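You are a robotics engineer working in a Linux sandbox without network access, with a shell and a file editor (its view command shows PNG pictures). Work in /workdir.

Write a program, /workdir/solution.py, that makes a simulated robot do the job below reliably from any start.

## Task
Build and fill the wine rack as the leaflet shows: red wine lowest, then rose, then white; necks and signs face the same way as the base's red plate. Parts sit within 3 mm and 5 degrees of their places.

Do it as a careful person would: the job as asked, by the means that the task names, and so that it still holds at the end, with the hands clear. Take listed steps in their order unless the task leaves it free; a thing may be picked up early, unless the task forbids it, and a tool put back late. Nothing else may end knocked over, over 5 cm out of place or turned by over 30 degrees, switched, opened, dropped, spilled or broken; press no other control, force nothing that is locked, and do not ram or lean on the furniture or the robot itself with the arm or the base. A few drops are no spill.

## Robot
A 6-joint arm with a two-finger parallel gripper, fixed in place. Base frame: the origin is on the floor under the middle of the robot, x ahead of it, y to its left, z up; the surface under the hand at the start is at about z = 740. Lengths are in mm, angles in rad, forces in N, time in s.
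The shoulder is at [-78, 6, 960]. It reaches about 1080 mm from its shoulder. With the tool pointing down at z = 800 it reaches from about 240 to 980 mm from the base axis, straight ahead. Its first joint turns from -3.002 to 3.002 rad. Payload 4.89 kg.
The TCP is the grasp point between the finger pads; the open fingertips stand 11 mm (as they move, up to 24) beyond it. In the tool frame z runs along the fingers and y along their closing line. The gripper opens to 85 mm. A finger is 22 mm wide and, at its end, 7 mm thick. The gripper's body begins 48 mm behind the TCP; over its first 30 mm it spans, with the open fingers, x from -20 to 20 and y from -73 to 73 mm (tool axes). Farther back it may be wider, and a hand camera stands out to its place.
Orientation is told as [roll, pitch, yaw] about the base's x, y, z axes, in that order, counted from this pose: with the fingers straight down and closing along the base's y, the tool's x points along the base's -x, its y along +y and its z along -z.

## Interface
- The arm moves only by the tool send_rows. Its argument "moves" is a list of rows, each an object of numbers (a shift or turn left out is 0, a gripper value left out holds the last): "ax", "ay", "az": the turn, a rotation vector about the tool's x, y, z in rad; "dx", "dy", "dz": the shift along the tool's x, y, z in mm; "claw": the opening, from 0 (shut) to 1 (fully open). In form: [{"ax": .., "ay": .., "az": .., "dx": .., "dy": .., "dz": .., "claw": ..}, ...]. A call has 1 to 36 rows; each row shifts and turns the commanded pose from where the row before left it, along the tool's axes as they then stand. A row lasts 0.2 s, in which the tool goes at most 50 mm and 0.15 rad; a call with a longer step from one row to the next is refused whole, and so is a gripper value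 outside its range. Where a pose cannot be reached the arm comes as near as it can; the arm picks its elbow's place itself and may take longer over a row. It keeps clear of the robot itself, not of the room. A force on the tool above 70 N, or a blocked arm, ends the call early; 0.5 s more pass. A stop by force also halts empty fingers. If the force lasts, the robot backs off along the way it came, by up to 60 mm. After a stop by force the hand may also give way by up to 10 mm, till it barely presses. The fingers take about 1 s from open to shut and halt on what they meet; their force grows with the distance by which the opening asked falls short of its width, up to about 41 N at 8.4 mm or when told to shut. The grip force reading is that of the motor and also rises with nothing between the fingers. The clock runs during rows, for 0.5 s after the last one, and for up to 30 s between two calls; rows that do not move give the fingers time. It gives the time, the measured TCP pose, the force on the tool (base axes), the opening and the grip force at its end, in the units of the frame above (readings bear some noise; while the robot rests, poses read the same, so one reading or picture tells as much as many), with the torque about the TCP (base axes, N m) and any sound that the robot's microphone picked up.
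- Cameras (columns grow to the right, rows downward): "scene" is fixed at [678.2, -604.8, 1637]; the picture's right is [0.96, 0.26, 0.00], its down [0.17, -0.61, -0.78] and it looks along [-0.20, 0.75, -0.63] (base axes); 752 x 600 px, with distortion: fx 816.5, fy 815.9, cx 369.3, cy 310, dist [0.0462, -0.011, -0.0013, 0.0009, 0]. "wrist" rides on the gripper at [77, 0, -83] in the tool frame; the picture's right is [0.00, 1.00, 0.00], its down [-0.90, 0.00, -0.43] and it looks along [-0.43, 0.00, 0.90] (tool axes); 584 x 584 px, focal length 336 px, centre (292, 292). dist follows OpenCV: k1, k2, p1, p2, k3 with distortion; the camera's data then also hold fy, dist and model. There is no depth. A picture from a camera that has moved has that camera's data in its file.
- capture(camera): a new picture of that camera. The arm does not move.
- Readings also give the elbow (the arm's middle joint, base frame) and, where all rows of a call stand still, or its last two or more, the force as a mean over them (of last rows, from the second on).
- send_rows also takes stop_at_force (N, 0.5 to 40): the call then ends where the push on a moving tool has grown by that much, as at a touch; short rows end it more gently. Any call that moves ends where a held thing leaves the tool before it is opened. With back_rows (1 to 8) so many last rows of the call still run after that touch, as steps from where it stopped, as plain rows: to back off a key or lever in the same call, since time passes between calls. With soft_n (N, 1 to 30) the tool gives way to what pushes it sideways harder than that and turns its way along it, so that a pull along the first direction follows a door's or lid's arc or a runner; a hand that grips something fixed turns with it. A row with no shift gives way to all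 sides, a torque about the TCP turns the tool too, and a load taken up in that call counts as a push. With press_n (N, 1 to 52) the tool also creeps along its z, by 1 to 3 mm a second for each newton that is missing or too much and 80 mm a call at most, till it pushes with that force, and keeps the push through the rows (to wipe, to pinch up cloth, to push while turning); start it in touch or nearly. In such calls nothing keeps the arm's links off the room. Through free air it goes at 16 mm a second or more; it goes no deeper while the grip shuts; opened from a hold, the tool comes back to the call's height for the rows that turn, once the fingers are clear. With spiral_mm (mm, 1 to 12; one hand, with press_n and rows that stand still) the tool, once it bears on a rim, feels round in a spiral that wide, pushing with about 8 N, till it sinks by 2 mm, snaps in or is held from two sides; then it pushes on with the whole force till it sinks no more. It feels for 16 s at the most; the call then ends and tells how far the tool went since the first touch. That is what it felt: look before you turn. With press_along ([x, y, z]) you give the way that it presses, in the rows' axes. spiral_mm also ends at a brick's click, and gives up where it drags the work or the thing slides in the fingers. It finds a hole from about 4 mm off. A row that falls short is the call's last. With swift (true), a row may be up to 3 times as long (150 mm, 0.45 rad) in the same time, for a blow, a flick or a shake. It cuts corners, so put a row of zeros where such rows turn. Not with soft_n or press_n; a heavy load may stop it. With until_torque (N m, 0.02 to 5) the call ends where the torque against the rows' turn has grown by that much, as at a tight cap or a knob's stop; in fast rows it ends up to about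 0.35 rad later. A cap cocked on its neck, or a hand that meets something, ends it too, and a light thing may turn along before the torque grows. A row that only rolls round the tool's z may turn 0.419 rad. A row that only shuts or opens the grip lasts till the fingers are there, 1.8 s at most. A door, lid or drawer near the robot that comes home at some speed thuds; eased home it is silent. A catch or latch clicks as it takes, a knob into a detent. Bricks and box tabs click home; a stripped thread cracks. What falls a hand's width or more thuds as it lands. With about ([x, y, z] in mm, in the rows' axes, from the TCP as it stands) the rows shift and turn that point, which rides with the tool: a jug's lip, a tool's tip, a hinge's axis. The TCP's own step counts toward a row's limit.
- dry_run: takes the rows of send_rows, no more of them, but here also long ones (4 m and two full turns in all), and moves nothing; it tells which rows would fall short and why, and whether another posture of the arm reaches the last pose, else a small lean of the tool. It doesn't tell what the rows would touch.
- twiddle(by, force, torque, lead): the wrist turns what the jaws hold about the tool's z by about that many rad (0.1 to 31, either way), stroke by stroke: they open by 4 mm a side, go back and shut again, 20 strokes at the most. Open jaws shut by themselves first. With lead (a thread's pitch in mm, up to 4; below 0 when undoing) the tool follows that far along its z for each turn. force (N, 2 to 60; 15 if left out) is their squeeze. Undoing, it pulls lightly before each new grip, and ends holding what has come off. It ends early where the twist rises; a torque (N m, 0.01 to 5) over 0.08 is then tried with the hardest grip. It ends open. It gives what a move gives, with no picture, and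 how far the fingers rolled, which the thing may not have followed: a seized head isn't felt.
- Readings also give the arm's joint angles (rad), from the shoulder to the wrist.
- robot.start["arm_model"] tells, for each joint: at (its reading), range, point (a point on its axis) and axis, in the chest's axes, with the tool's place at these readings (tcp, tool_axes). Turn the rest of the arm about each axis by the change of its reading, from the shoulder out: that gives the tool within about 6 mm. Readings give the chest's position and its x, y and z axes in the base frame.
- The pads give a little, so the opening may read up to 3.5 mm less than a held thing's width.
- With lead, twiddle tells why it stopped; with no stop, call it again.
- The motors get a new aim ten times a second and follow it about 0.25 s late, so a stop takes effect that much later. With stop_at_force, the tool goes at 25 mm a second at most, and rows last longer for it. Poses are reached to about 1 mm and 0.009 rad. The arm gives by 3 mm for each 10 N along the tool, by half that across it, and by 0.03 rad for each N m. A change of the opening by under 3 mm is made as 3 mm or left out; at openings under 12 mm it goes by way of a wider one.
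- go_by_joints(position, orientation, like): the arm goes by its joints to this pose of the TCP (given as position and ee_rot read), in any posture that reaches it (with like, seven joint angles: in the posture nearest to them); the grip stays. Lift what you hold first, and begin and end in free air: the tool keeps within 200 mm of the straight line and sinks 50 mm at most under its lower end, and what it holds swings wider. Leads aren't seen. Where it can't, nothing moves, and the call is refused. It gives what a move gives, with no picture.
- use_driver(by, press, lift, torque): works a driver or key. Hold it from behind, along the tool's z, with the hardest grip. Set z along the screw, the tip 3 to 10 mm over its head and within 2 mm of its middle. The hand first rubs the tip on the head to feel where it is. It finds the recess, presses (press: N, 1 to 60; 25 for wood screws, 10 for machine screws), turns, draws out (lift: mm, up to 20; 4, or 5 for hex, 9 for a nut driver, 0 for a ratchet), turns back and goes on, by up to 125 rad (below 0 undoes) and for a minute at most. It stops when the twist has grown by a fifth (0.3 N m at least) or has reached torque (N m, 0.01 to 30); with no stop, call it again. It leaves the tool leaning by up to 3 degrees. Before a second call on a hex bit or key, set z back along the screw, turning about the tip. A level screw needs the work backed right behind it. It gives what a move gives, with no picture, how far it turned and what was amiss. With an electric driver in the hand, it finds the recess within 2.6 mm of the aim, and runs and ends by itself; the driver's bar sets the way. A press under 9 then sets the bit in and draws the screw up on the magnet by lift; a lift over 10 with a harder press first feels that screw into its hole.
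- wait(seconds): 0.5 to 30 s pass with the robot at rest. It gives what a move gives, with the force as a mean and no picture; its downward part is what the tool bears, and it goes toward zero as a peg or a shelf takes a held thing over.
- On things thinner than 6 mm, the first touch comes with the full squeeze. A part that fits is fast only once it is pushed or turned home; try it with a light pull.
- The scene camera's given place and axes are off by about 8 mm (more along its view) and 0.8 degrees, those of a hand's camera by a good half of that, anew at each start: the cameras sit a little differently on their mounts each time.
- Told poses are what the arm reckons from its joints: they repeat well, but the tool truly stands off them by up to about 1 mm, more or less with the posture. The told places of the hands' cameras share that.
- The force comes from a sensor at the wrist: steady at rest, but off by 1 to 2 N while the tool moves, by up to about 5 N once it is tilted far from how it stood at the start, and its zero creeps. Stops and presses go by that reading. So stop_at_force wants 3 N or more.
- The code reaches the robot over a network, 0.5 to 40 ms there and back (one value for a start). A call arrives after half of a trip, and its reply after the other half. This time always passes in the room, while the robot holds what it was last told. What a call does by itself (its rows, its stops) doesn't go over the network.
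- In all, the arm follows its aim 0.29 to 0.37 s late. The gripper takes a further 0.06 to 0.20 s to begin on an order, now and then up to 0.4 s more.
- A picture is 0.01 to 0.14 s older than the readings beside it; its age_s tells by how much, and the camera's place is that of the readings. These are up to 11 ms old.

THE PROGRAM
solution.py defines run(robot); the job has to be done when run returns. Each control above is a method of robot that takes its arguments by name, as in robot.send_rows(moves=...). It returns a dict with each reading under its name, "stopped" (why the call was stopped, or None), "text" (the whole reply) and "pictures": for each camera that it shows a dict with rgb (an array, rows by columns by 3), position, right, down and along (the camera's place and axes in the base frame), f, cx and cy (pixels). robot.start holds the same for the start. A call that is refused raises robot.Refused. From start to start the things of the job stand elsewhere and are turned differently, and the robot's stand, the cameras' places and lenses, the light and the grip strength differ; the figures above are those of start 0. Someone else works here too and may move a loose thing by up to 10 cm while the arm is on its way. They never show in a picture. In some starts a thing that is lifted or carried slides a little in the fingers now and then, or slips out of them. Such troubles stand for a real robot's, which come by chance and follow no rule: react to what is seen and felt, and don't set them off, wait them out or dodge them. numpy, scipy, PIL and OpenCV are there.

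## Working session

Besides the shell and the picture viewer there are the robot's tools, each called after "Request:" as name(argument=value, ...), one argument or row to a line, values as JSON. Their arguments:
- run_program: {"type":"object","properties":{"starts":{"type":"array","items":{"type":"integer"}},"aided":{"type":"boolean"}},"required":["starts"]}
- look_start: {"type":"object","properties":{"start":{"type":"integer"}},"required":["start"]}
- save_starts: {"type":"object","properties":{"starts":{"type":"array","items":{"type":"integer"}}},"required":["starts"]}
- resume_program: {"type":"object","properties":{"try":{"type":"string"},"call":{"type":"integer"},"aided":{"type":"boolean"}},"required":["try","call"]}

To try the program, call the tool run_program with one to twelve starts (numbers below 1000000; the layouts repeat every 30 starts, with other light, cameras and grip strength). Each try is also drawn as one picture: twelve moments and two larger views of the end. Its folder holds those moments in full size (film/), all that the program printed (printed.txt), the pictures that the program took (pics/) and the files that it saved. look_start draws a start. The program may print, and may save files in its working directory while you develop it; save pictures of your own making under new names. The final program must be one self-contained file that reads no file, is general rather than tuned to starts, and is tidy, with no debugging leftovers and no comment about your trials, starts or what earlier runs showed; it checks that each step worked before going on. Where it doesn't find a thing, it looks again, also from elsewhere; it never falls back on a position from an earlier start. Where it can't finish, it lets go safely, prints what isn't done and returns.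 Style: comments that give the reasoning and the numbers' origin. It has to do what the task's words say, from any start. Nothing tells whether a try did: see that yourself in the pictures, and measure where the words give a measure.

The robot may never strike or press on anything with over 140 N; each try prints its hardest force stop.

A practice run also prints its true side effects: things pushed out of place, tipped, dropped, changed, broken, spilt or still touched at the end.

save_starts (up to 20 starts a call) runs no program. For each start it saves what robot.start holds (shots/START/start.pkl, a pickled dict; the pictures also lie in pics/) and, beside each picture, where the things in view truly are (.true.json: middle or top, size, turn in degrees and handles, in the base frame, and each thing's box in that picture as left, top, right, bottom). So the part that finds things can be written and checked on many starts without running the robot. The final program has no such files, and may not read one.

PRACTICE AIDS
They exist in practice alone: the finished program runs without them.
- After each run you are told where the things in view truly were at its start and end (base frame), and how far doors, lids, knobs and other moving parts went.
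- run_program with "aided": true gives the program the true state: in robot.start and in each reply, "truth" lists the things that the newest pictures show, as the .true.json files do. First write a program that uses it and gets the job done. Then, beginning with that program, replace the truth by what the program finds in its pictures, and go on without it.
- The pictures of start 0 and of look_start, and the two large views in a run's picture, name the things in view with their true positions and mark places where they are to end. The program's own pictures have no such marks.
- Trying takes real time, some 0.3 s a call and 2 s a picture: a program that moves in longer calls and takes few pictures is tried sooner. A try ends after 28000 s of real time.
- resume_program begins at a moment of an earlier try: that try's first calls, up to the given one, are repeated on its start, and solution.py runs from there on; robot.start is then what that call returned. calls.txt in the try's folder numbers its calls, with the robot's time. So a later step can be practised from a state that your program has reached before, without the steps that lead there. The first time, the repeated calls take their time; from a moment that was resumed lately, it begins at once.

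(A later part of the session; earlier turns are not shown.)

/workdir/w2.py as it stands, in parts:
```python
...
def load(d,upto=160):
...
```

Request:
run_program(
  starts=[338,339,340,341,342,343,344,345,346,347,348,349],
  aided=false,
)

```text
start 338: the program ran to its end; ended at 877 s after 405 calls; force stops 0; side effects: none; picture: runs/036_start338/film.png
truly, at the start (base frame, mm): rack base middle [345.0, 371.0, 758.0], turned 38.0 degrees; dark neck rail middle [74.0, 660.0, 762.0], turned -42.0 degrees; oak bottle rail middle [-2.0, 543.0, 758.0], turned -43.0 degrees; red wine quarter bottle middle [571.0, 476.0, 834.0], turned 171.0 degrees; red wine quarter bottle middle [639.0, -13.0, 834.0], turned -152.0 degrees; pale side board middle [458.0, 286.0, 773.0], turned 43.0 degrees; pale side board middle [432.0, 211.0, 773.0], turned 45.0 degrees; dark neck rail middle [142.0, 658.0, 762.0], turned -45.0 degrees; oak bottle rail middle [28.0, 564.0, 758.0], turned -45.0 degrees; rose wine quarter bottle middle [772.0, 482.0, 834.0], turned 82.0 degrees; rose wine quarter bottle middle [412.0, 583.0, 834.0], turned -101.0 degrees; pale side board middle [444.0, 164.0, 773.0], turned 39.0 degrees; pale side board middle [521.0, 165.0, 773.0], turned 42.0 degrees; dark neck rail middle [168.0, 700.0, 762.0], turned 137.0 degrees; oak bottle rail middle [127.0, 535.0, 758.0], turned 138.0 degrees; white wine quarter bottle middle [717.0, 165.0, 834.0], turned 118.0 degrees
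truly, at the end (base frame, mm): rack base middle [345.0, 371.0, 758.0], turned 38.0 degrees; dark neck rail middle [380.0, 329.0, 864.0], turned -142.0 degrees; oak bottle rail middle [312.0, 415.0, 860.0], turned -142.0 degrees; red wine quarter bottle middle [309.0, 354.0, 812.0], turned 38.0 degrees; red wine quarter bottle middle [372.0, 403.0, 812.0], turned 38.0 degrees; pale side board middle [274.0, 315.0, 977.0], turned -52.0 degrees; pale side board middle [418.0, 429.0, 899.0], turned 128.0 degrees; dark neck rail middle [380.0, 329.0, 942.0], turned -142.0 degrees; oak bottle rail middle [312.0, 416.0, 938.0], turned -142.0 degrees; rose wine quarter bottle middle [309.0, 354.0, 890.0], turned -141.0 degrees; rose wine quarter bottle middle [372.0, 403.0, 890.0], turned 38.0 degrees; pale side board middle [273.0, 315.0, 821.0], turned 128.0 degrees; pale side board middle [274.0, 315.0, 899.0], turned -52.0 degrees; dark neck rail middle [380.0, 328.0, 786.0], turned 38.0 degrees; oak bottle rail middle [312.0, 415.0, 782.0], turned 38.0 degrees; white wine quarter bottle middle [373.0, 403.0, 968.0], turned 38.0 degrees
The rack is built and filled.

start 339: the program ran to its end; ended at 1286 s after 586 calls; force stops 0; side effects: none; picture: runs/036_start339/film.png
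truly, at the start (base frame, mm): rack base middle [406.0, 373.0, 758.0], turned -57.0 degrees; dark neck rail middle [198.0, 612.0, 762.0], turned -50.0 degrees; oak bottle rail middle [103.0, 500.0, 758.0], turned 127.0 degrees; red wine quarter bottle middle [486.0, 521.0, 834.0], turned -153.0 degrees; red wine quarter bottle middle [708.0, 395.0, 834.0], turned 162.0 degrees; pale side board middle [517.0, 212.0, 773.0], turned 48.0 degrees; pale side board middle [559.0, 195.0, 773.0], turned 45.0 degrees; dark neck rail middle [248.0, 623.0, 762.0], turned -45.0 degrees; oak bottle rail middle [129.0, 543.0, 758.0], turned -45.0 degrees; rose wine quarter bottle middle [640.0, 312.0, 834.0], turned 59.0 degrees; rose wine quarter bottle middle [660.0, 493.0, 834.0], turned 153.0 degrees; pale side board middle [598.0, 172.0, 773.0], turned 52.0 degrees; pale side board middle [603.0, 111.0, 773.0], turned 45.0 degrees; dark neck rail middle [263.0, 668.0, 762.0], turned -47.0 degrees; oak bottle rail middle [161.0, 585.0, 758.0], turned -44.0 degrees; white wine quarter bottle middle [772.0, 322.0, 834.0], turned 5.0 degrees
truly, at the end (base frame, mm): rack base middle [406.0, 373.0, 758.0], turned -57.0 degrees; dark neck rail middle [360.0, 343.0, 786.0], turned 123.0 degrees; oak bottle rail middle [452.0, 403.0, 782.0], turned -57.0 degrees; red wine quarter bottle middle [390.0, 410.0, 812.0], turned 123.0 degrees; red wine quarter bottle middle [435.0, 344.0, 812.0], turned 124.0 degrees; pale side board middle [457.0, 297.0, 977.0], turned 33.0 degrees; pale side board middle [356.0, 450.0, 899.0], turned 33.0 degrees; dark neck rail middle [360.0, 343.0, 864.0], turned -57.0 degrees; oak bottle rail middle [452.0, 404.0, 860.0], turned -57.0 degrees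; rose wine quarter bottle middle [390.0, 411.0, 890.0], turned 124.0 degrees; rose wine quarter bottle middle [436.0, 345.0, 890.0], turned 124.0 degrees; pale side board middle [457.0, 297.0, 899.0], turned 34.0 degrees; pale side board middle [356.0, 451.0, 977.0], turned 34.0 degrees; dark neck rail middle [361.0, 344.0, 942.0], turned 123.0 degrees; oak bottle rail middle [452.0, 404.0, 938.0], turned -56.0 degrees; white wine quarter bottle middle [435.0, 345.0, 968.0], turned -56.0 degrees
Setback: the arm was stopped: stopped in row 7: the held thing left the tool; the commanded pose is now the measured one.
The dark rail has slipped out.
Setback: the rose wine is not where it was.
Setback: the arm was stopped: stopped in row 7: the held thing left the tool; the commanded pose is now the measured one.
The side board has slipped out.
The rack is built and filled.

start 340: the program ran to its end; ended at 980 s after 450 calls; force stops 0; side effects: none; picture: runs/036_start340/film.png
truly, at the start (base frame, mm): rack base middle [527.0, 564.0, 758.0], turned -156.0 degrees; dark neck rail middle [199.0, 752.0, 762.0], turned 134.0 degrees; oak bottle rail middle [283.0, 479.0, 758.0], turned 138.0 degrees; red wine quarter bottle middle [450.0, 333.0, 834.0], turned 116.0 degrees; red wine quarter bottle middle [819.0, 480.0, 834.0], turned -14.0 degrees; pale side board middle [561.0, 324.0, 773.0], turned 40.0 degrees; pale side board middle [565.0, 259.0, 773.0], turned 48.0 degrees; dark neck rail middle [266.0, 772.0, 762.0], turned -47.0 degrees; oak bottle rail middle [195.0, 632.0, 758.0], turned -41.0 degrees; rose wine quarter bottle middle [745.0, 336.0, 834.0], turned -128.0 degrees; rose wine quarter bottle middle [844.0,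 206.0, 834.0], turned -68.0 degrees; pale side board middle [622.0, 261.0, 773.0], turned 43.0 degrees; pale side board middle [668.0, 231.0, 773.0], turned 45.0 degrees; dark neck rail middle [303.0, 809.0, 762.0], turned 137.0 degrees; oak bottle rail middle [216.0, 674.0, 758.0], turned -44.0 degrees; white wine quarter bottle middle [907.0, 361.0, 834.0], turned 116.0 degrees
truly, at the end (base frame, mm): rack base middle [527.0, 564.0, 758.0], turned -156.0 degrees; dark neck rail middle [504.0, 615.0, 864.0], turned 24.0 degrees; oak bottle rail middle [550.0, 514.0, 782.0], turned 24.0 degrees; red wine quarter bottle middle [567.0, 573.0, 812.0], turned -156.0 degrees; red wine quarter bottle middle [494.0, 541.0, 812.0], turned 24.0 degrees; pale side board middle [611.0, 602.0, 821.0], turned -65.0 degrees; pale side board middle [443.0, 527.0, 899.0], turned -65.0 degrees; dark neck rail middle [504.0, 614.0, 786.0], turned -156.0 degrees; oak bottle rail middle [550.0, 514.0, 860.0], turned -156.0 degrees; rose wine quarter bottle middle [494.0, 541.0, 890.0], turned -156.0 degrees; rose wine quarter bottle middle [567.0, 572.0, 890.0], turned 24.0 degrees; pale side board middle [611.0, 603.0, 899.0], turned -66.0 degrees; pale side board middle [611.0, 602.0, 977.0], turned -66.0 degrees; dark neck rail middle [504.0, 615.0, 942.0], turned 24.0 degrees; oak bottle rail middle [549.0, 515.0, 938.0], turned -156.0 degrees; white wine quarter bottle middle [494.0, 540.0, 968.0], turned -156.0 degrees
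The red wine does not sit well.
The red wine does not sit well.
The rack is built and filled.

start 341: the program ran to its end; ended at 972 s after 443 calls; force stops 0; side effects: none; picture: runs/036_start341/film.png
truly, at the start (base frame, mm): rack base middle [426.0, 478.0, 758.0], turned -39.0 degrees; dark neck rail middle [158.0, 662.0, 762.0], turned -44.0 degrees; oak bottle rail middle [78.0, 524.0, 758.0], turned -46.0 degrees; red wine quarter bottle middle [753.0, 352.0, 834.0], turned -127.0 degrees; red wine quarter bottle middle [730.0, 207.0, 834.0], turned -95.0 degrees; pale side board middle [500.0, 293.0, 773.0], turned 38.0 degrees; pale side board middle [505.0, 216.0, 773.0], turned 49.0 degrees; dark neck rail middle [213.0, 658.0, 762.0], turned -45.0 degrees; oak bottle rail middle [69.0, 588.0, 758.0], turned 137.0 degrees; rose wine quarter bottle middle [651.0, 305.0, 834.0], turned -51.0 degrees; rose wine quarter bottle middle [619.0, 404.0, 834.0], turned -179.0 degrees; pale side board middle [516.0, 166.0, 773.0], turned 45.0 degrees; pale side board middle [566.0, 151.0, 773.0], turned 49.0 degrees; dark neck rail middle [205.0, 722.0, 762.0], turned -44.0 degrees; oak bottle rail middle [134.0, 585.0, 758.0], turned -45.0 degrees; white wine quarter bottle middle [692.0, 481.0, 834.0], turned -39.0 degrees
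truly, at the end (base frame, mm): rack base middle [426.0, 478.0, 758.0], turned -39.0 degrees; dark neck rail middle [392.0, 435.0, 864.0], turned 141.0 degrees; oak bottle rail middle [461.0, 520.0, 860.0], turned 141.0 degrees; red wine quarter bottle middle [462.0, 459.0, 812.0], turned -39.0 degrees; red wine quarter bottle middle [400.0, 509.0, 812.0], turned 141.0 degrees; pale side board middle [498.0, 421.0, 977.0], turned 51.0 degrees; pale side board middle [498.0, 420.0, 899.0], turned 51.0 degrees; dark neck rail middle [392.0, 435.0, 942.0], turned -39.0 degrees; oak bottle rail middle [461.0, 521.0, 938.0], turned 141.0 degrees; rose wine quarter bottle middle [401.0, 509.0, 890.0], turned 141.0 degrees; rose wine quarter bottle middle [463.0, 459.0, 890.0], turned -39.0 degrees; pale side board middle [355.0, 536.0, 977.0], turned 51.0 degrees; pale side board middle [355.0, 536.0, 821.0], turned 51.0 degrees; dark neck rail middle [392.0, 435.0, 786.0], turned 141.0 degrees; oak bottle rail middle [461.0, 521.0, 782.0], turned -39.0 degrees; white wine quarter bottle middle [401.0, 510.0, 968.0], turned 141.0 degrees
Setback: the arm was stopped: stopped in row 10: the held thing left the tool; the commanded pose is now the measured one.
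The dark rail has slipped out.
The rack is built and filled.

start 342: the program ran to its end; ended at 1035 s after 458 calls; force stops 0; side effects: none; picture: runs/036_start342/film.png
truly, at the start (base frame, mm): rack base middle [538.0, 545.0, 758.0], turned -51.0 degrees; dark neck rail middle [304.0, 730.0, 762.0], turned -47.0 degrees; oak bottle rail middle [193.0, 647.0, 758.0], turned -45.0 degrees; red wine quarter bottle middle [889.0, 351.0, 834.0], turned 177.0 degrees; red wine quarter bottle middle [790.0, 336.0, 834.0], turned 134.0 degrees; pale side board middle [579.0, 342.0, 773.0], turned 50.0 degrees; pale side board middle [605.0, 307.0, 773.0], turned 46.0 degrees; dark neck rail middle [231.0, 541.0, 762.0], turned -46.0 degrees; oak bottle rail middle [221.0, 667.0, 758.0], turned -45.0 degrees; rose wine quarter bottle middle [754.0, 428.0, 834.0], turned -78.0 degrees; rose wine quarter bottle middle [689.0, 677.0, 834.0], turned -17.0 degrees; pale side board middle [639.0, 287.0, 773.0], turned 40.0 degrees; pale side board middle [673.0, 266.0, 773.0], turned 45.0 degrees; dark neck rail middle [379.0, 827.0, 762.0], turned -28.0 degrees; oak bottle rail middle [269.0, 686.0, 758.0], turned 127.0 degrees; white wine quarter bottle middle [862.0, 111.0, 834.0], turned -31.0 degrees
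truly, at the end (base frame, mm): rack base middle [538.0, 545.0, 758.0], turned -51.0 degrees; dark neck rail middle [495.0, 510.0, 786.0], turned 129.0 degrees; oak bottle rail middle [580.0, 579.0, 860.0], turned 129.0 degrees; red wine quarter bottle middle [569.0, 518.0, 812.0], turned -51.0 degrees; red wine quarter bottle middle [519.0, 580.0, 812.0], turned -51.0 degrees; pale side board middle [480.0, 616.0, 899.0], turned -141.0 degrees; pale side board middle [596.0, 474.0, 977.0], turned 39.0 degrees; dark neck rail middle [495.0, 510.0, 942.0], turned 129.0 degrees; oak bottle rail middle [580.0, 580.0, 938.0], turned 129.0 degrees; rose wine quarter bottle middle [519.0, 581.0, 890.0], turned -51.0 degrees; rose wine quarter bottle middle [569.0, 519.0, 890.0], turned 129.0 degrees; pale side board middle [596.0, 473.0, 899.0], turned 39.0 degrees; pale side board middle [480.0, 616.0, 977.0], turned 39.0 degrees; dark neck rail middle [495.0, 510.0, 864.0], turned 129.0 degrees; oak bottle rail middle [580.0, 579.0, 782.0], turned -51.0 degrees; white wine quarter bottle middle [569.0, 519.0, 968.0], turned 129.0 degrees
The rack is built and filled.

start 343: the program ran to its end; ended at 1024 s after 452 calls; force stops 0; side effects: none; picture: runs/036_start343/film.png
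truly, at the start (base frame, mm): rack base middle [477.0, 514.0, 758.0], turned -44.0 degrees; dark neck rail middle [197.0, 699.0, 762.0], turned -44.0 degrees; oak bottle rail middle [100.0, 629.0, 758.0], turned -55.0 degrees; red wine quarter bottle middle [729.0, -5.0, 834.0], turned 114.0 degrees; red wine quarter bottle middle [722.0, 388.0, 834.0], turned -66.0 degrees; pale side board middle [473.0, 279.0, 773.0], turned 45.0 degrees; pale side board middle [519.0, 234.0, 773.0], turned 52.0 degrees; dark neck rail middle [236.0, 709.0, 762.0], turned -46.0 degrees; oak bottle rail middle [337.0, 407.0, 758.0], turned -24.0 degrees; rose wine quarter bottle middle [770.0, 274.0, 834.0], turned -126.0 degrees; rose wine quarter bottle middle [616.0, 369.0, 834.0], turned 125.0 degrees; pale side board middle [553.0, 197.0, 773.0], turned 51.0 degrees; pale side board middle [616.0, 188.0, 773.0], turned 42.0 degrees; dark neck rail middle [281.0, 726.0, 762.0], turned -45.0 degrees; oak bottle rail middle [184.0, 635.0, 758.0], turned -50.0 degrees; white wine quarter bottle middle [829.0, 197.0, 834.0], turned -102.0 degrees
truly, at the end (base frame, mm): rack base middle [477.0, 514.0, 758.0], turned -44.0 degrees; dark neck rail middle [439.0, 475.0, 786.0], turned 137.0 degrees; oak bottle rail middle [514.0, 555.0, 938.0], turned 137.0 degrees; red wine quarter bottle middle [454.0, 549.0, 812.0], turned -43.0 degrees; red wine quarter bottle middle [512.0, 493.0, 812.0], turned 137.0 degrees; pale side board middle [409.0, 578.0, 899.0], turned 46.0 degrees; pale side board middle [410.0, 578.0, 821.0], turned 46.0 degrees; dark neck rail middle [438.0, 475.0, 864.0], turned 137.0 degrees; oak bottle rail middle [515.0, 555.0, 782.0], turned 136.0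 degrees; rose wine quarter bottle middle [511.0, 493.0, 890.0], turned 136.0 degrees; rose wine quarter bottle middle [453.0, 548.0, 890.0], turned -44.0 degrees; pale side board middle [543.0, 452.0, 821.0], turned 46.0 degrees; pale side board middle [410.0, 578.0, 977.0], turned 46.0 degrees; dark neck rail middle [439.0, 475.0, 942.0], turned 136.0 degrees; oak bottle rail middle [514.0, 554.0, 860.0], turned 137.0 degrees; white wine quarter bottle middle [511.0, 493.0, 968.0], turned 137.0 degrees
The white wine does not sit well.
The rack is built and filled.

start 344: the program ran to its end; ended at 960 s after 441 calls; force stops 0; side effects: none; picture: runs/036_start344/film.png
truly, at the start (base frame, mm): rack base middle [364.0, 500.0, 758.0], turned -38.0 degrees; dark neck rail middle [179.0, 697.0, 762.0], turned -49.0 degrees; oak bottle rail middle [96.0, 564.0, 758.0], turned -48.0 degrees; red wine quarter bottle middle [674.0, 648.0, 834.0], turned -85.0 degrees; red wine quarter bottle middle [726.0, 265.0, 834.0], turned -15.0 degrees; pale side board middle [491.0, 352.0, 773.0], turned 59.0 degrees; pale side board middle [491.0, 273.0, 773.0], turned 48.0 degrees; dark neck rail middle [185.0, 752.0, 762.0], turned 136.0 degrees; oak bottle rail middle [94.0, 648.0, 758.0], turned -49.0 degrees; rose wine quarter bottle middle [641.0, 401.0, 834.0], turned -176.0 degrees; rose wine quarter bottle middle [420.0, 689.0, 834.0], turned -22.0 degrees; pale side board middle [546.0, 256.0, 773.0], turned 53.0 degrees; pale side board middle [598.0, 238.0, 773.0], turned 43.0 degrees; dark neck rail middle [245.0, 762.0, 762.0], turned -45.0 degrees; oak bottle rail middle [139.0, 675.0, 758.0], turned -43.0 degrees; white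 wine quarter bottle middle [817.0, 422.0, 834.0], turned -169.0 degrees
truly, at the end (base frame, mm): rack base middle [364.0, 500.0, 758.0], turned -38.0 degrees; dark neck rail middle [331.0, 456.0, 864.0], turned -38.0 degrees; oak bottle rail middle [398.0, 543.0, 860.0], turned -38.0 degrees; red wine quarter bottle middle [402.0, 482.0, 812.0], turned -38.0 degrees; red wine quarter bottle middle [338.0, 531.0, 812.0], turned -38.0 degrees; pale side board middle [292.0, 556.0, 821.0], turned 52.0 degrees; pale side board middle [437.0, 443.0, 821.0], turned 52.0 degrees; dark neck rail middle [331.0, 457.0, 942.0], turned 142.0 degrees; oak bottle rail middle [398.0, 543.0, 782.0], turned 142.0 degrees; rose wine quarter bottle middle [338.0, 530.0, 890.0], turned -38.0 degrees; rose wine quarter bottle middle [401.0, 481.0, 890.0], turned -39.0 degrees; pale side board middle [292.0, 556.0, 899.0], turned 52.0 degrees; pale side board middle [437.0, 443.0, 977.0], turned 52.0 degrees; dark neck rail middle [331.0, 456.0, 786.0], turned -38.0 degrees; oak bottle rail middle [398.0, 543.0, 938.0], turned 142.0 degrees; white wine quarter bottle middle [401.0, 481.0, 968.0], turned -38.0 degrees
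The rack is built and filled.

start 345: the program ran to its end; ended at 901 s after 427 calls; force stops 0; side effects: none; picture: runs/036_start345/film.png
truly, at the start (base frame, mm): rack base middle [417.0, 458.0, 758.0], turned 51.0 degrees; dark neck rail middle [230.0, 642.0, 762.0], turned -40.0 degrees; oak bottle rail middle [151.0, 538.0, 758.0], turned -35.0 degrees; red wine quarter bottle middle [713.0, 59.0, 834.0], turned -171.0 degrees; red wine quarter bottle middle [582.0, 593.0, 834.0], turned -131.0 degrees; pale side board middle [477.0, 289.0, 773.0], turned 54.0 degrees; pale side board middle [575.0, 291.0, 773.0], turned 53.0 degrees; dark neck rail middle [253.0, 682.0, 762.0], turned -46.0 degrees; oak bottle rail middle [110.0, 655.0, 758.0], turned -45.0 degrees; rose wine quarter bottle middle [910.0, 283.0, 834.0], turned 163.0 degrees; rose wine quarter bottle middle [745.0, 438.0, 834.0], turned -147.0 degrees; pale side board middle [570.0, 207.0, 773.0], turned 48.0 degrees; pale side board middle [627.0, 200.0, 773.0], turned 38.0 degrees; dark neck rail middle [280.0, 714.0, 762.0], turned -46.0 degrees; oak bottle rail middle [183.0, 629.0, 758.0], turned -45.0 degrees; white wine quarter bottle middle [713.0, 315.0, 834.0], turned -120.0 degrees
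truly, at the end (base frame, mm): rack base middle [417.0, 458.0, 758.0], turned 51.0 degrees; dark neck rail middle [460.0, 424.0, 786.0], turned -129.0 degrees; oak bottle rail middle [374.0, 493.0, 782.0], turned -129.0 degrees; red wine quarter bottle middle [435.0, 496.0, 812.0], turned 51.0 degrees; red wine quarter bottle middle [385.0, 433.0, 812.0], turned 51.0 degrees; pale side board middle [359.0, 387.0, 821.0], turned 141.0 degrees; pale side board middle [476.0, 530.0, 899.0], turned 141.0 degrees; dark neck rail middle [460.0, 424.0, 942.0], turned -129.0 degrees; oak bottle rail middle [375.0, 493.0, 860.0], turned -129.0 degrees; rose wine quarter bottle middle [386.0, 433.0, 890.0], turned 51.0 degrees; rose wine quarter bottle middle [437.0, 495.0, 890.0], turned -130.0 degrees; pale side board middle [360.0, 387.0, 899.0], turned 141.0 degrees; pale side board middle [475.0, 530.0, 821.0], turned -39.0 degrees; dark neck rail middle [460.0, 424.0, 864.0], turned -129.0 degrees; oak bottle rail middle [375.0, 493.0, 938.0], turned -129.0 degrees; white wine quarter bottle middle [437.0, 494.0, 968.0], turned -130.0 degrees
Setback: the arm was stopped: stopped in row 18: the held thing left the tool; the commanded pose is now the measured one.
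The side board has slipped out.
Setback: the arm was stopped: stopped in row 31: the held thing left the tool; the commanded pose is now the measured one.
The side board has slipped out.
Stopped, as no side board can be brought to its place. Not done: side board, black sign, red sign.

start 346: the program ran to its end; ended at 995 s after 439 calls; force stops 0; side effects: none; picture: runs/036_start346/film.png
truly, at the start (base frame, mm): rack base middle [345.0, 586.0, 758.0], turned -135.0 degrees; dark neck rail middle [145.0, 743.0, 762.0], turned -44.0 degrees; oak bottle rail middle [116.0, 584.0, 758.0], turned -43.0 degrees; red wine quarter bottle middle [607.0, 578.0, 834.0], turned -78.0 degrees; red wine quarter bottle middle [703.0, 320.0, 834.0], turned 179.0 degrees; pale side board middle [442.0, 363.0, 773.0], turned 47.0 degrees; pale side board middle [502.0, 342.0, 773.0], turned 48.0 degrees; dark neck rail middle [189.0, 767.0, 762.0], turned -43.0 degrees; oak bottle rail middle [76.0, 675.0, 758.0], turned -44.0 degrees; rose wine quarter bottle middle [417.0, 442.0, 834.0], turned -150.0 degrees; rose wine quarter bottle middle [293.0, 390.0, 834.0], turned -128.0 degrees; pale side board middle [531.0, 304.0, 773.0], turned 44.0 degrees; pale side board middle [519.0, 242.0, 773.0], turned 44.0 degrees; dark neck rail middle [209.0, 805.0, 762.0], turned -44.0 degrees; oak bottle rail middle [96.0, 722.0, 758.0], turned -45.0 degrees; white wine quarter bottle middle [748.0, 155.0, 834.0], turned -170.0 degrees
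truly, at the end (base frame, mm): rack base middle [345.0, 586.0, 758.0], turned -135.0 degrees; dark neck rail middle [307.0, 626.0, 786.0], turned -135.0 degrees; oak bottle rail middle [384.0, 548.0, 938.0], turned -135.0 degrees; red wine quarter bottle middle [380.0, 609.0, 812.0], turned -135.0 degrees; red wine quarter bottle middle [323.0, 553.0, 812.0], turned -135.0 degrees; pale side board middle [411.0, 652.0, 899.0], turned 135.0 degrees; pale side board middle [281.0, 522.0, 821.0], turned -45.0 degrees; dark neck rail middle [307.0, 625.0, 942.0], turned -135.0 degrees; oak bottle rail middle [384.0, 548.0, 860.0], turned -135.0 degrees; rose wine quarter bottle middle [323.0, 553.0, 890.0], turned -135.0 degrees; rose wine quarter bottle middle [379.0, 609.0, 890.0], turned -135.0 degrees; pale side board middle [411.0, 652.0, 977.0], turned -45.0 degrees; pale side board middle [280.0, 521.0, 977.0], turned -45.0 degrees; dark neck rail middle [307.0, 625.0, 864.0], turned -135.0 degrees; oak bottle rail middle [384.0, 548.0, 782.0], turned -135.0 degrees; white wine quarter bottle middle [379.0, 609.0, 968.0], turned -135.0 degrees
The rack is built and filled.

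start 347: the program ran to its end; ended at 896 s after 413 calls; force stops 0; side effects: none; picture: runs/036_start347/film.png
truly, at the start (base frame, mm): rack base middle [369.0, 478.0, 758.0], turned 40.0 degrees; dark neck rail middle [150.0, 666.0, 762.0], turned -42.0 degrees; oak bottle rail middle [49.0, 538.0, 758.0], turned -40.0 degrees; red wine quarter bottle middle [760.0, 207.0, 834.0], turned 29.0 degrees; red wine quarter bottle middle [819.0, 459.0, 834.0], turned -130.0 degrees; pale side board middle [442.0, 243.0, 773.0], turned 30.0 degrees; pale side board middle [508.0, 215.0, 773.0], turned 54.0 degrees; dark neck rail middle [215.0, 659.0, 762.0], turned -46.0 degrees; oak bottle rail middle [114.0, 577.0, 758.0], turned -44.0 degrees; rose wine quarter bottle middle [524.0, 589.0, 834.0], turned -84.0 degrees; rose wine quarter bottle middle [563.0, 361.0, 834.0], turned 166.0 degrees; pale side board middle [564.0, 197.0, 773.0], turned 40.0 degrees; pale side board middle [572.0, 144.0, 773.0], turned 45.0 degrees; dark neck rail middle [229.0, 718.0, 762.0], turned -44.0 degrees; oak bottle rail middle [127.0, 625.0, 758.0], turned -47.0 degrees; white wine quarter bottle middle [841.0, 105.0, 834.0], turned -97.0 degrees
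truly, at the end (base frame, mm): rack base middle [369.0, 478.0, 758.0], turned 40.0 degrees; dark neck rail middle [404.0, 436.0, 864.0], turned -140.0 degrees; oak bottle rail middle [334.0, 520.0, 782.0], turned -141.0 degrees; red wine quarter bottle middle [394.0, 510.0, 812.0], turned -141.0 degrees; red wine quarter bottle middle [333.0, 458.0, 812.0], turned 39.0 degrees; pale side board middle [440.0, 536.0, 899.0], turned -51.0 degrees; pale side board middle [297.0, 420.0, 821.0], turned -50.0 degrees; dark neck rail middle [404.0, 435.0, 942.0], turned -140.0 degrees; oak bottle rail middle [334.0, 520.0, 938.0], turned -140.0 degrees; rose wine quarter bottle middle [394.0, 510.0, 890.0], turned 40.0 degrees; rose wine quarter bottle middle [332.0, 459.0, 890.0], turned -140.0 degrees; pale side board middle [298.0, 419.0, 899.0], turned -50.0 degrees; pale side board middle [298.0, 419.0, 977.0], turned -50.0 degrees; dark neck rail middle [404.0, 435.0, 786.0], turned -141.0 degrees; oak bottle rail middle [334.0, 521.0, 860.0], turned -140.0 degrees; white wine quarter bottle middle [394.0, 510.0, 968.0], turned -140.0 degrees
Setback: there is no way to the red wine.
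The rack is built and filled.

start 348: the program ran to its end; ended at 857 s after 401 calls; force stops 0; side effects: none; picture: runs/036_start348/film.png
truly, at the start (base frame, mm): rack base middle [529.0, 496.0, 758.0], turned -30.0 degrees; dark neck rail middle [317.0, 718.0, 762.0], turned -46.0 degrees; oak bottle rail middle [229.0, 591.0, 758.0], turned -42.0 degrees; red wine quarter bottle middle [711.0, 395.0, 834.0], turned -42.0 degrees; red wine quarter bottle middle [860.0, 100.0, 834.0], turned 141.0 degrees; pale side board middle [603.0, 316.0, 773.0], turned 39.0 degrees; pale side board middle [623.0, 270.0, 773.0], turned 47.0 degrees; dark neck rail middle [348.0, 749.0, 762.0], turned -45.0 degrees; oak bottle rail middle [232.0, 647.0, 758.0], turned -47.0 degrees; rose wine quarter bottle middle [752.0, 607.0, 834.0], turned -70.0 degrees; rose wine quarter bottle middle [590.0, 686.0, 834.0], turned -164.0 degrees; pale side board middle [670.0, 260.0, 773.0], turned 41.0 degrees; pale side board middle [737.0, 248.0, 773.0], turned 39.0 degrees; dark neck rail middle [373.0, 783.0, 762.0], turned -43.0 degrees; oak bottle rail middle [272.0, 676.0, 758.0], turned -45.0 degrees; white wine quarter bottle middle [984.0, 446.0, 834.0], turned -146.0 degrees
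truly, at the end (base frame, mm): rack base middle [529.0, 496.0, 758.0], turned -30.0 degrees; dark neck rail middle [502.0, 448.0, 786.0], turned 150.0 degrees; oak bottle rail middle [556.0, 544.0, 938.0], turned -30.0 degrees; red wine quarter bottle middle [498.0, 523.0, 812.0], turned 150.0 degrees; red wine quarter bottle middle [568.0, 483.0, 812.0], turned -30.0 degrees; pale side board middle [449.0, 541.0, 899.0], turned 60.0 degrees; pale side board middle [449.0, 541.0, 977.0], turned 60.0 degrees; dark neck rail middle [502.0, 448.0, 864.0], turned -30.0 degrees; oak bottle rail middle [556.0, 544.0, 860.0], turned -30.0 degrees; rose wine quarter bottle middle [568.0, 483.0, 890.0], turned 150.0 degrees; rose wine quarter bottle middle [498.0, 523.0, 890.0], turned 150.0 degrees; pale side board middle [609.0, 450.0, 977.0], turned -120.0 degrees; pale side board middle [449.0, 542.0, 821.0], turned 61.0 degrees; dark neck rail middle [502.0, 448.0, 942.0], turned -30.0 degrees; oak bottle rail middle [556.0, 544.0, 782.0], turned -30.0 degrees; white wine quarter bottle middle [498.0, 523.0, 968.0], turned -29.0 degrees
The rack is built and filled.

start 349: the program ran to its end; ended at 1001 s after 462 calls; force stops 0; side effects: none; picture: runs/036_start349/film.png
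truly, at the start (base frame, mm): rack base middle [417.0, 445.0, 758.0], turned -45.0 degrees; dark neck rail middle [171.0, 625.0, 762.0], turned -45.0 degrees; oak bottle rail middle [250.0, 373.0, 758.0], turned 150.0 degrees; red wine quarter bottle middle [789.0, 505.0, 834.0], turned 174.0 degrees; red wine quarter bottle middle [913.0, 316.0, 834.0], turned -160.0 degrees; pale side board middle [467.0, 256.0, 773.0], turned 40.0 degrees; pale side board middle [498.0, 223.0, 773.0], turned 41.0 degrees; dark neck rail middle [206.0, 664.0, 762.0], turned -54.0 degrees; oak bottle rail middle [82.0, 597.0, 758.0], turned 140.0 degrees; rose wine quarter bottle middle [668.0, -7.0, 834.0], turned 74.0 degrees; rose wine quarter bottle middle [609.0, 355.0, 834.0], turned -38.0 degrees; pale side board middle [568.0, 217.0, 773.0], turned 47.0 degrees; pale side board middle [560.0, 127.0, 773.0], turned 47.0 degrees; dark neck rail middle [551.0, 598.0, 762.0], turned 131.0 degrees; oak bottle rail middle [148.0, 593.0, 758.0], turned -45.0 degrees; white wine quarter bottle middle [698.0, 205.0, 834.0], turned 77.0 degrees
truly, at the end (base frame, mm): rack base middle [417.0, 445.0, 758.0], turned -45.0 degrees; dark neck rail middle [379.0, 407.0, 942.0], turned 135.0 degrees; oak bottle rail middle [456.0, 485.0, 782.0], turned -45.0 degrees; red wine quarter bottle middle [395.0, 480.0, 812.0], turned 135.0 degrees; red wine quarter bottle middle [450.0, 422.0, 812.0], turned 135.0 degrees; pale side board middle [353.0, 512.0, 899.0], turned 45.0 degrees; pale side board middle [482.0, 380.0, 899.0], turned 44.0 degrees; dark neck rail middle [378.0, 407.0, 864.0], turned 135.0 degrees; oak bottle rail middle [456.0, 485.0, 860.0], turned -45.0 degrees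; rose wine quarter bottle middle [394.0, 479.0, 890.0], turned 135.0 degrees; rose wine quarter bottle middle [452.0, 424.0, 890.0], turned -45.0 degrees; pale side board middle [352.0, 511.0, 821.0], turned 45.0 degrees; pale side board middle [483.0, 381.0, 977.0], turned 45.0 degrees; dark neck rail middle [378.0, 407.0, 786.0], turned -45.0 degrees; oak bottle rail middle [457.0, 485.0, 938.0], turned 135.0 degrees; white wine quarter bottle middle [452.0, 424.0, 968.0], turned -45.0 degrees
Setback: the arm was stopped: stopped in row 5: the held thing left the tool; the commanded pose is now the measured one.
The side board has slipped out.
The rack is built and filled.
```

```bash
cd /workdir; md5sum solution.py sol_final_c.py; grep -n -i "left the tool" runs/036_start345/calls.txt | cut -c1-200; wc -l runs/036_start345/calls.txt; sed -n '325,345p' runs/036_start345/calls.txt | cut -c1-160; ls runs/036_start345/pics | tail -4
```

```text
ec6ec906486f6a892f9847ddbc4ec96e  solution.py
ec6ec906486f6a892f9847ddbc4ec96e  sol_final_c.py
427 runs/036_start345/calls.txt
325 682.7 s capture
326 687.6 s send_rows
327 687.7 s capture
328 690.4 s send_rows
329 690.4 s capture
330 691.9 s send_rows
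331 695.1 s send_rows
332 696.5 s send_rows
333 698.5 s send_rows
334 704.2 s send_rows
335 704.3 s capture
336 707.4 s send_rows
337 707.4 s capture
338 709.6 s send_rows
339 713.7 s send_rows
340 715.1 s send_rows
341 717.1 s send_rows
342 719.0 s send_rows
343 719.0 s capture
344 724.5 s send_rows
345 724.5 s capture
473_wrist.json
473_wrist.png
475_wrist.json
475_wrist.png
```

View /workdir/runs/036_start345/film.png

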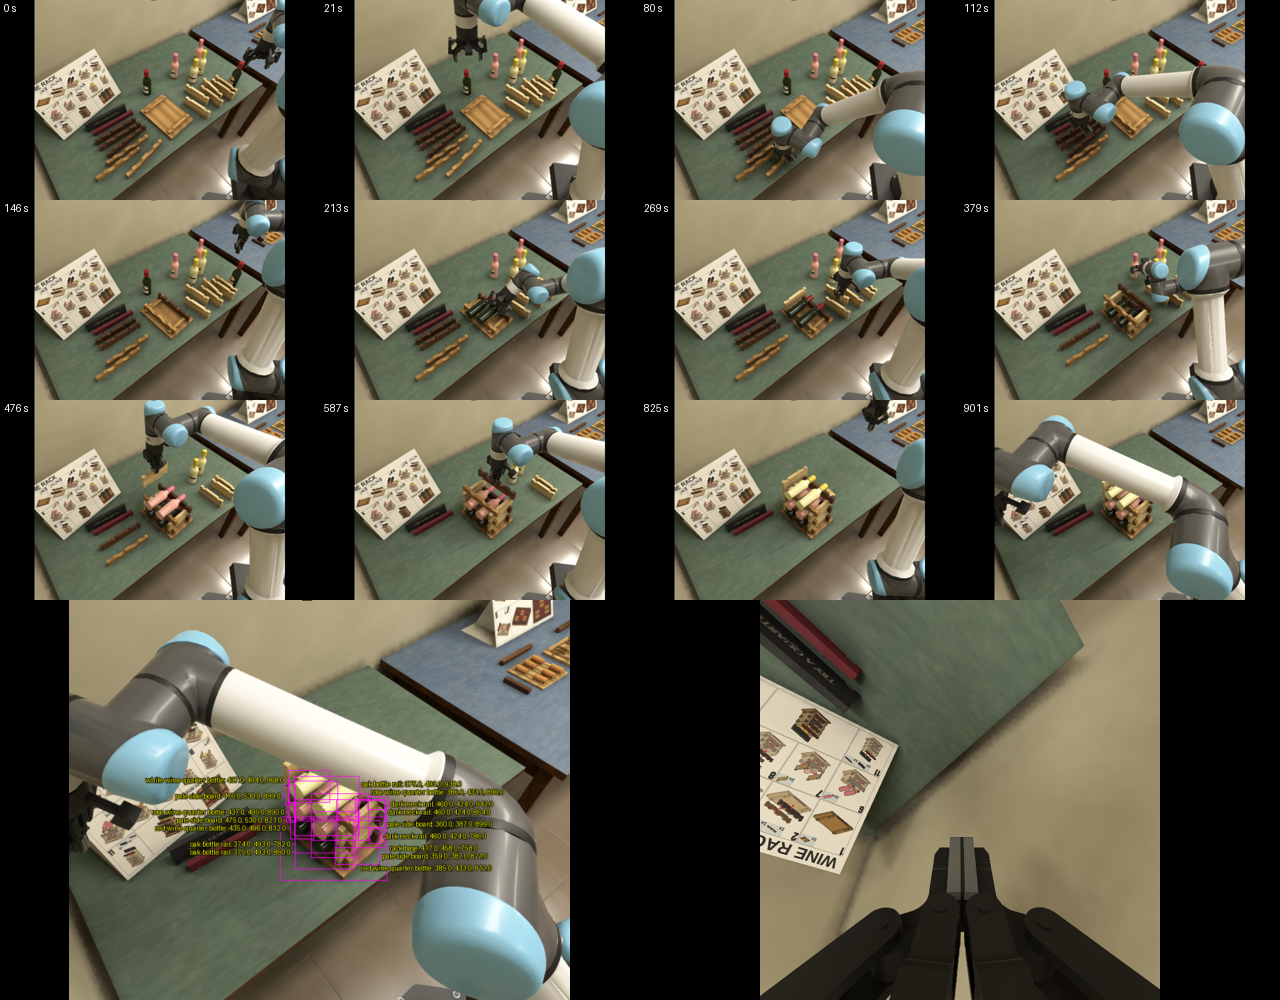

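```bash
cd /workdir && sed -n '346,427p' runs/036_start345/calls.txt | awk '{printf "%s:%s(%s) ",$1,substr($4,1,4),$2}'; echo; python - <<'E'
import glob,cv2,numpy as np,json
fs=sorted(glob.glob('runs/036_start345/pics/*wrist.png'))[-44:][:35]
ims=[]
for f in fs:
    im=cv2.resize(cv2.imread(f),(280,280),interpolation=cv2.INTER_AREA); j=json.load(open(f[:-3]+'json'))
    cv2.putText(im,f.split('/')[-1][:3]+' '+str(np.round(j['position']).astype(int).tolist()),(3,16),0,.45,(255,255,255),1); ims.append(im)
cv2.imwrite('v/a.png',np.vstack([np.hstack(ims[i:i+7]) for i in range(0,35,7)]))
E
```

```text
346:send(727.6) 347:capt(727.7) 348:send(729.1) 349:send(732.1) 350:send(733.7) 351:send(735.7) 352:send(740.0) 353:send(741.0) 354:wait(744.5) 355:send(747.4) 356:capt(747.5) 357:send(749.9) 358:capt(750.0) 359:send(752.3) 360:capt(752.3) 361:send(754.6) 362:capt(754.6) 363:send(756.9) 364:capt(756.9) 365:send(766.9) 366:capt(766.9) 367:send(771.3) 368:capt(771.3) 369:send(772.8) 370:send(776.0) 371:send(777.9) 372:send(780.0) 373:send(782.5) 374:send(789.5) 375:send(790.5) 376:wait(794.1) 377:send(796.8) 378:capt(796.8) 379:send(799.1) 380:capt(799.1) 381:send(801.0) 382:capt(801.0) 383:send(803.5) 384:capt(803.5) 385:send(805.4) 386:capt(805.5) 387:send(825.1) 388:capt(825.1) 389:send(827.5) 390:capt(827.5) 391:send(829.8) 392:capt(829.8) 393:send(832.1) 394:capt(832.2) 395:send(834.7) 396:capt(834.7) 397:send(837.2) 398:capt(837.2) 399:send(839.8) 400:capt(839.8) 401:send(842.3) 402:capt(842.4) 403:send(844.9) 404:capt(844.9) 405:send(847.8) 406:capt(847.8) 407:send(853.4) 408:capt(853.4) 409:send(855.7) 410:capt(855.7) 411:send(858.6) 412:capt(858.6) 413:send(861.0) 414:capt(861.0) 415:send(863.3) 416:capt(863.3) 417:send(865.7) 418:capt(865.7) 419:send(870.4) 420:capt(870.4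) 421:send(872.8) 422:capt(872.8) 423:send(875.1) 424:capt(875.1) 425:send(880.5) 426:capt(880.5) 427:send(900.9) 
```

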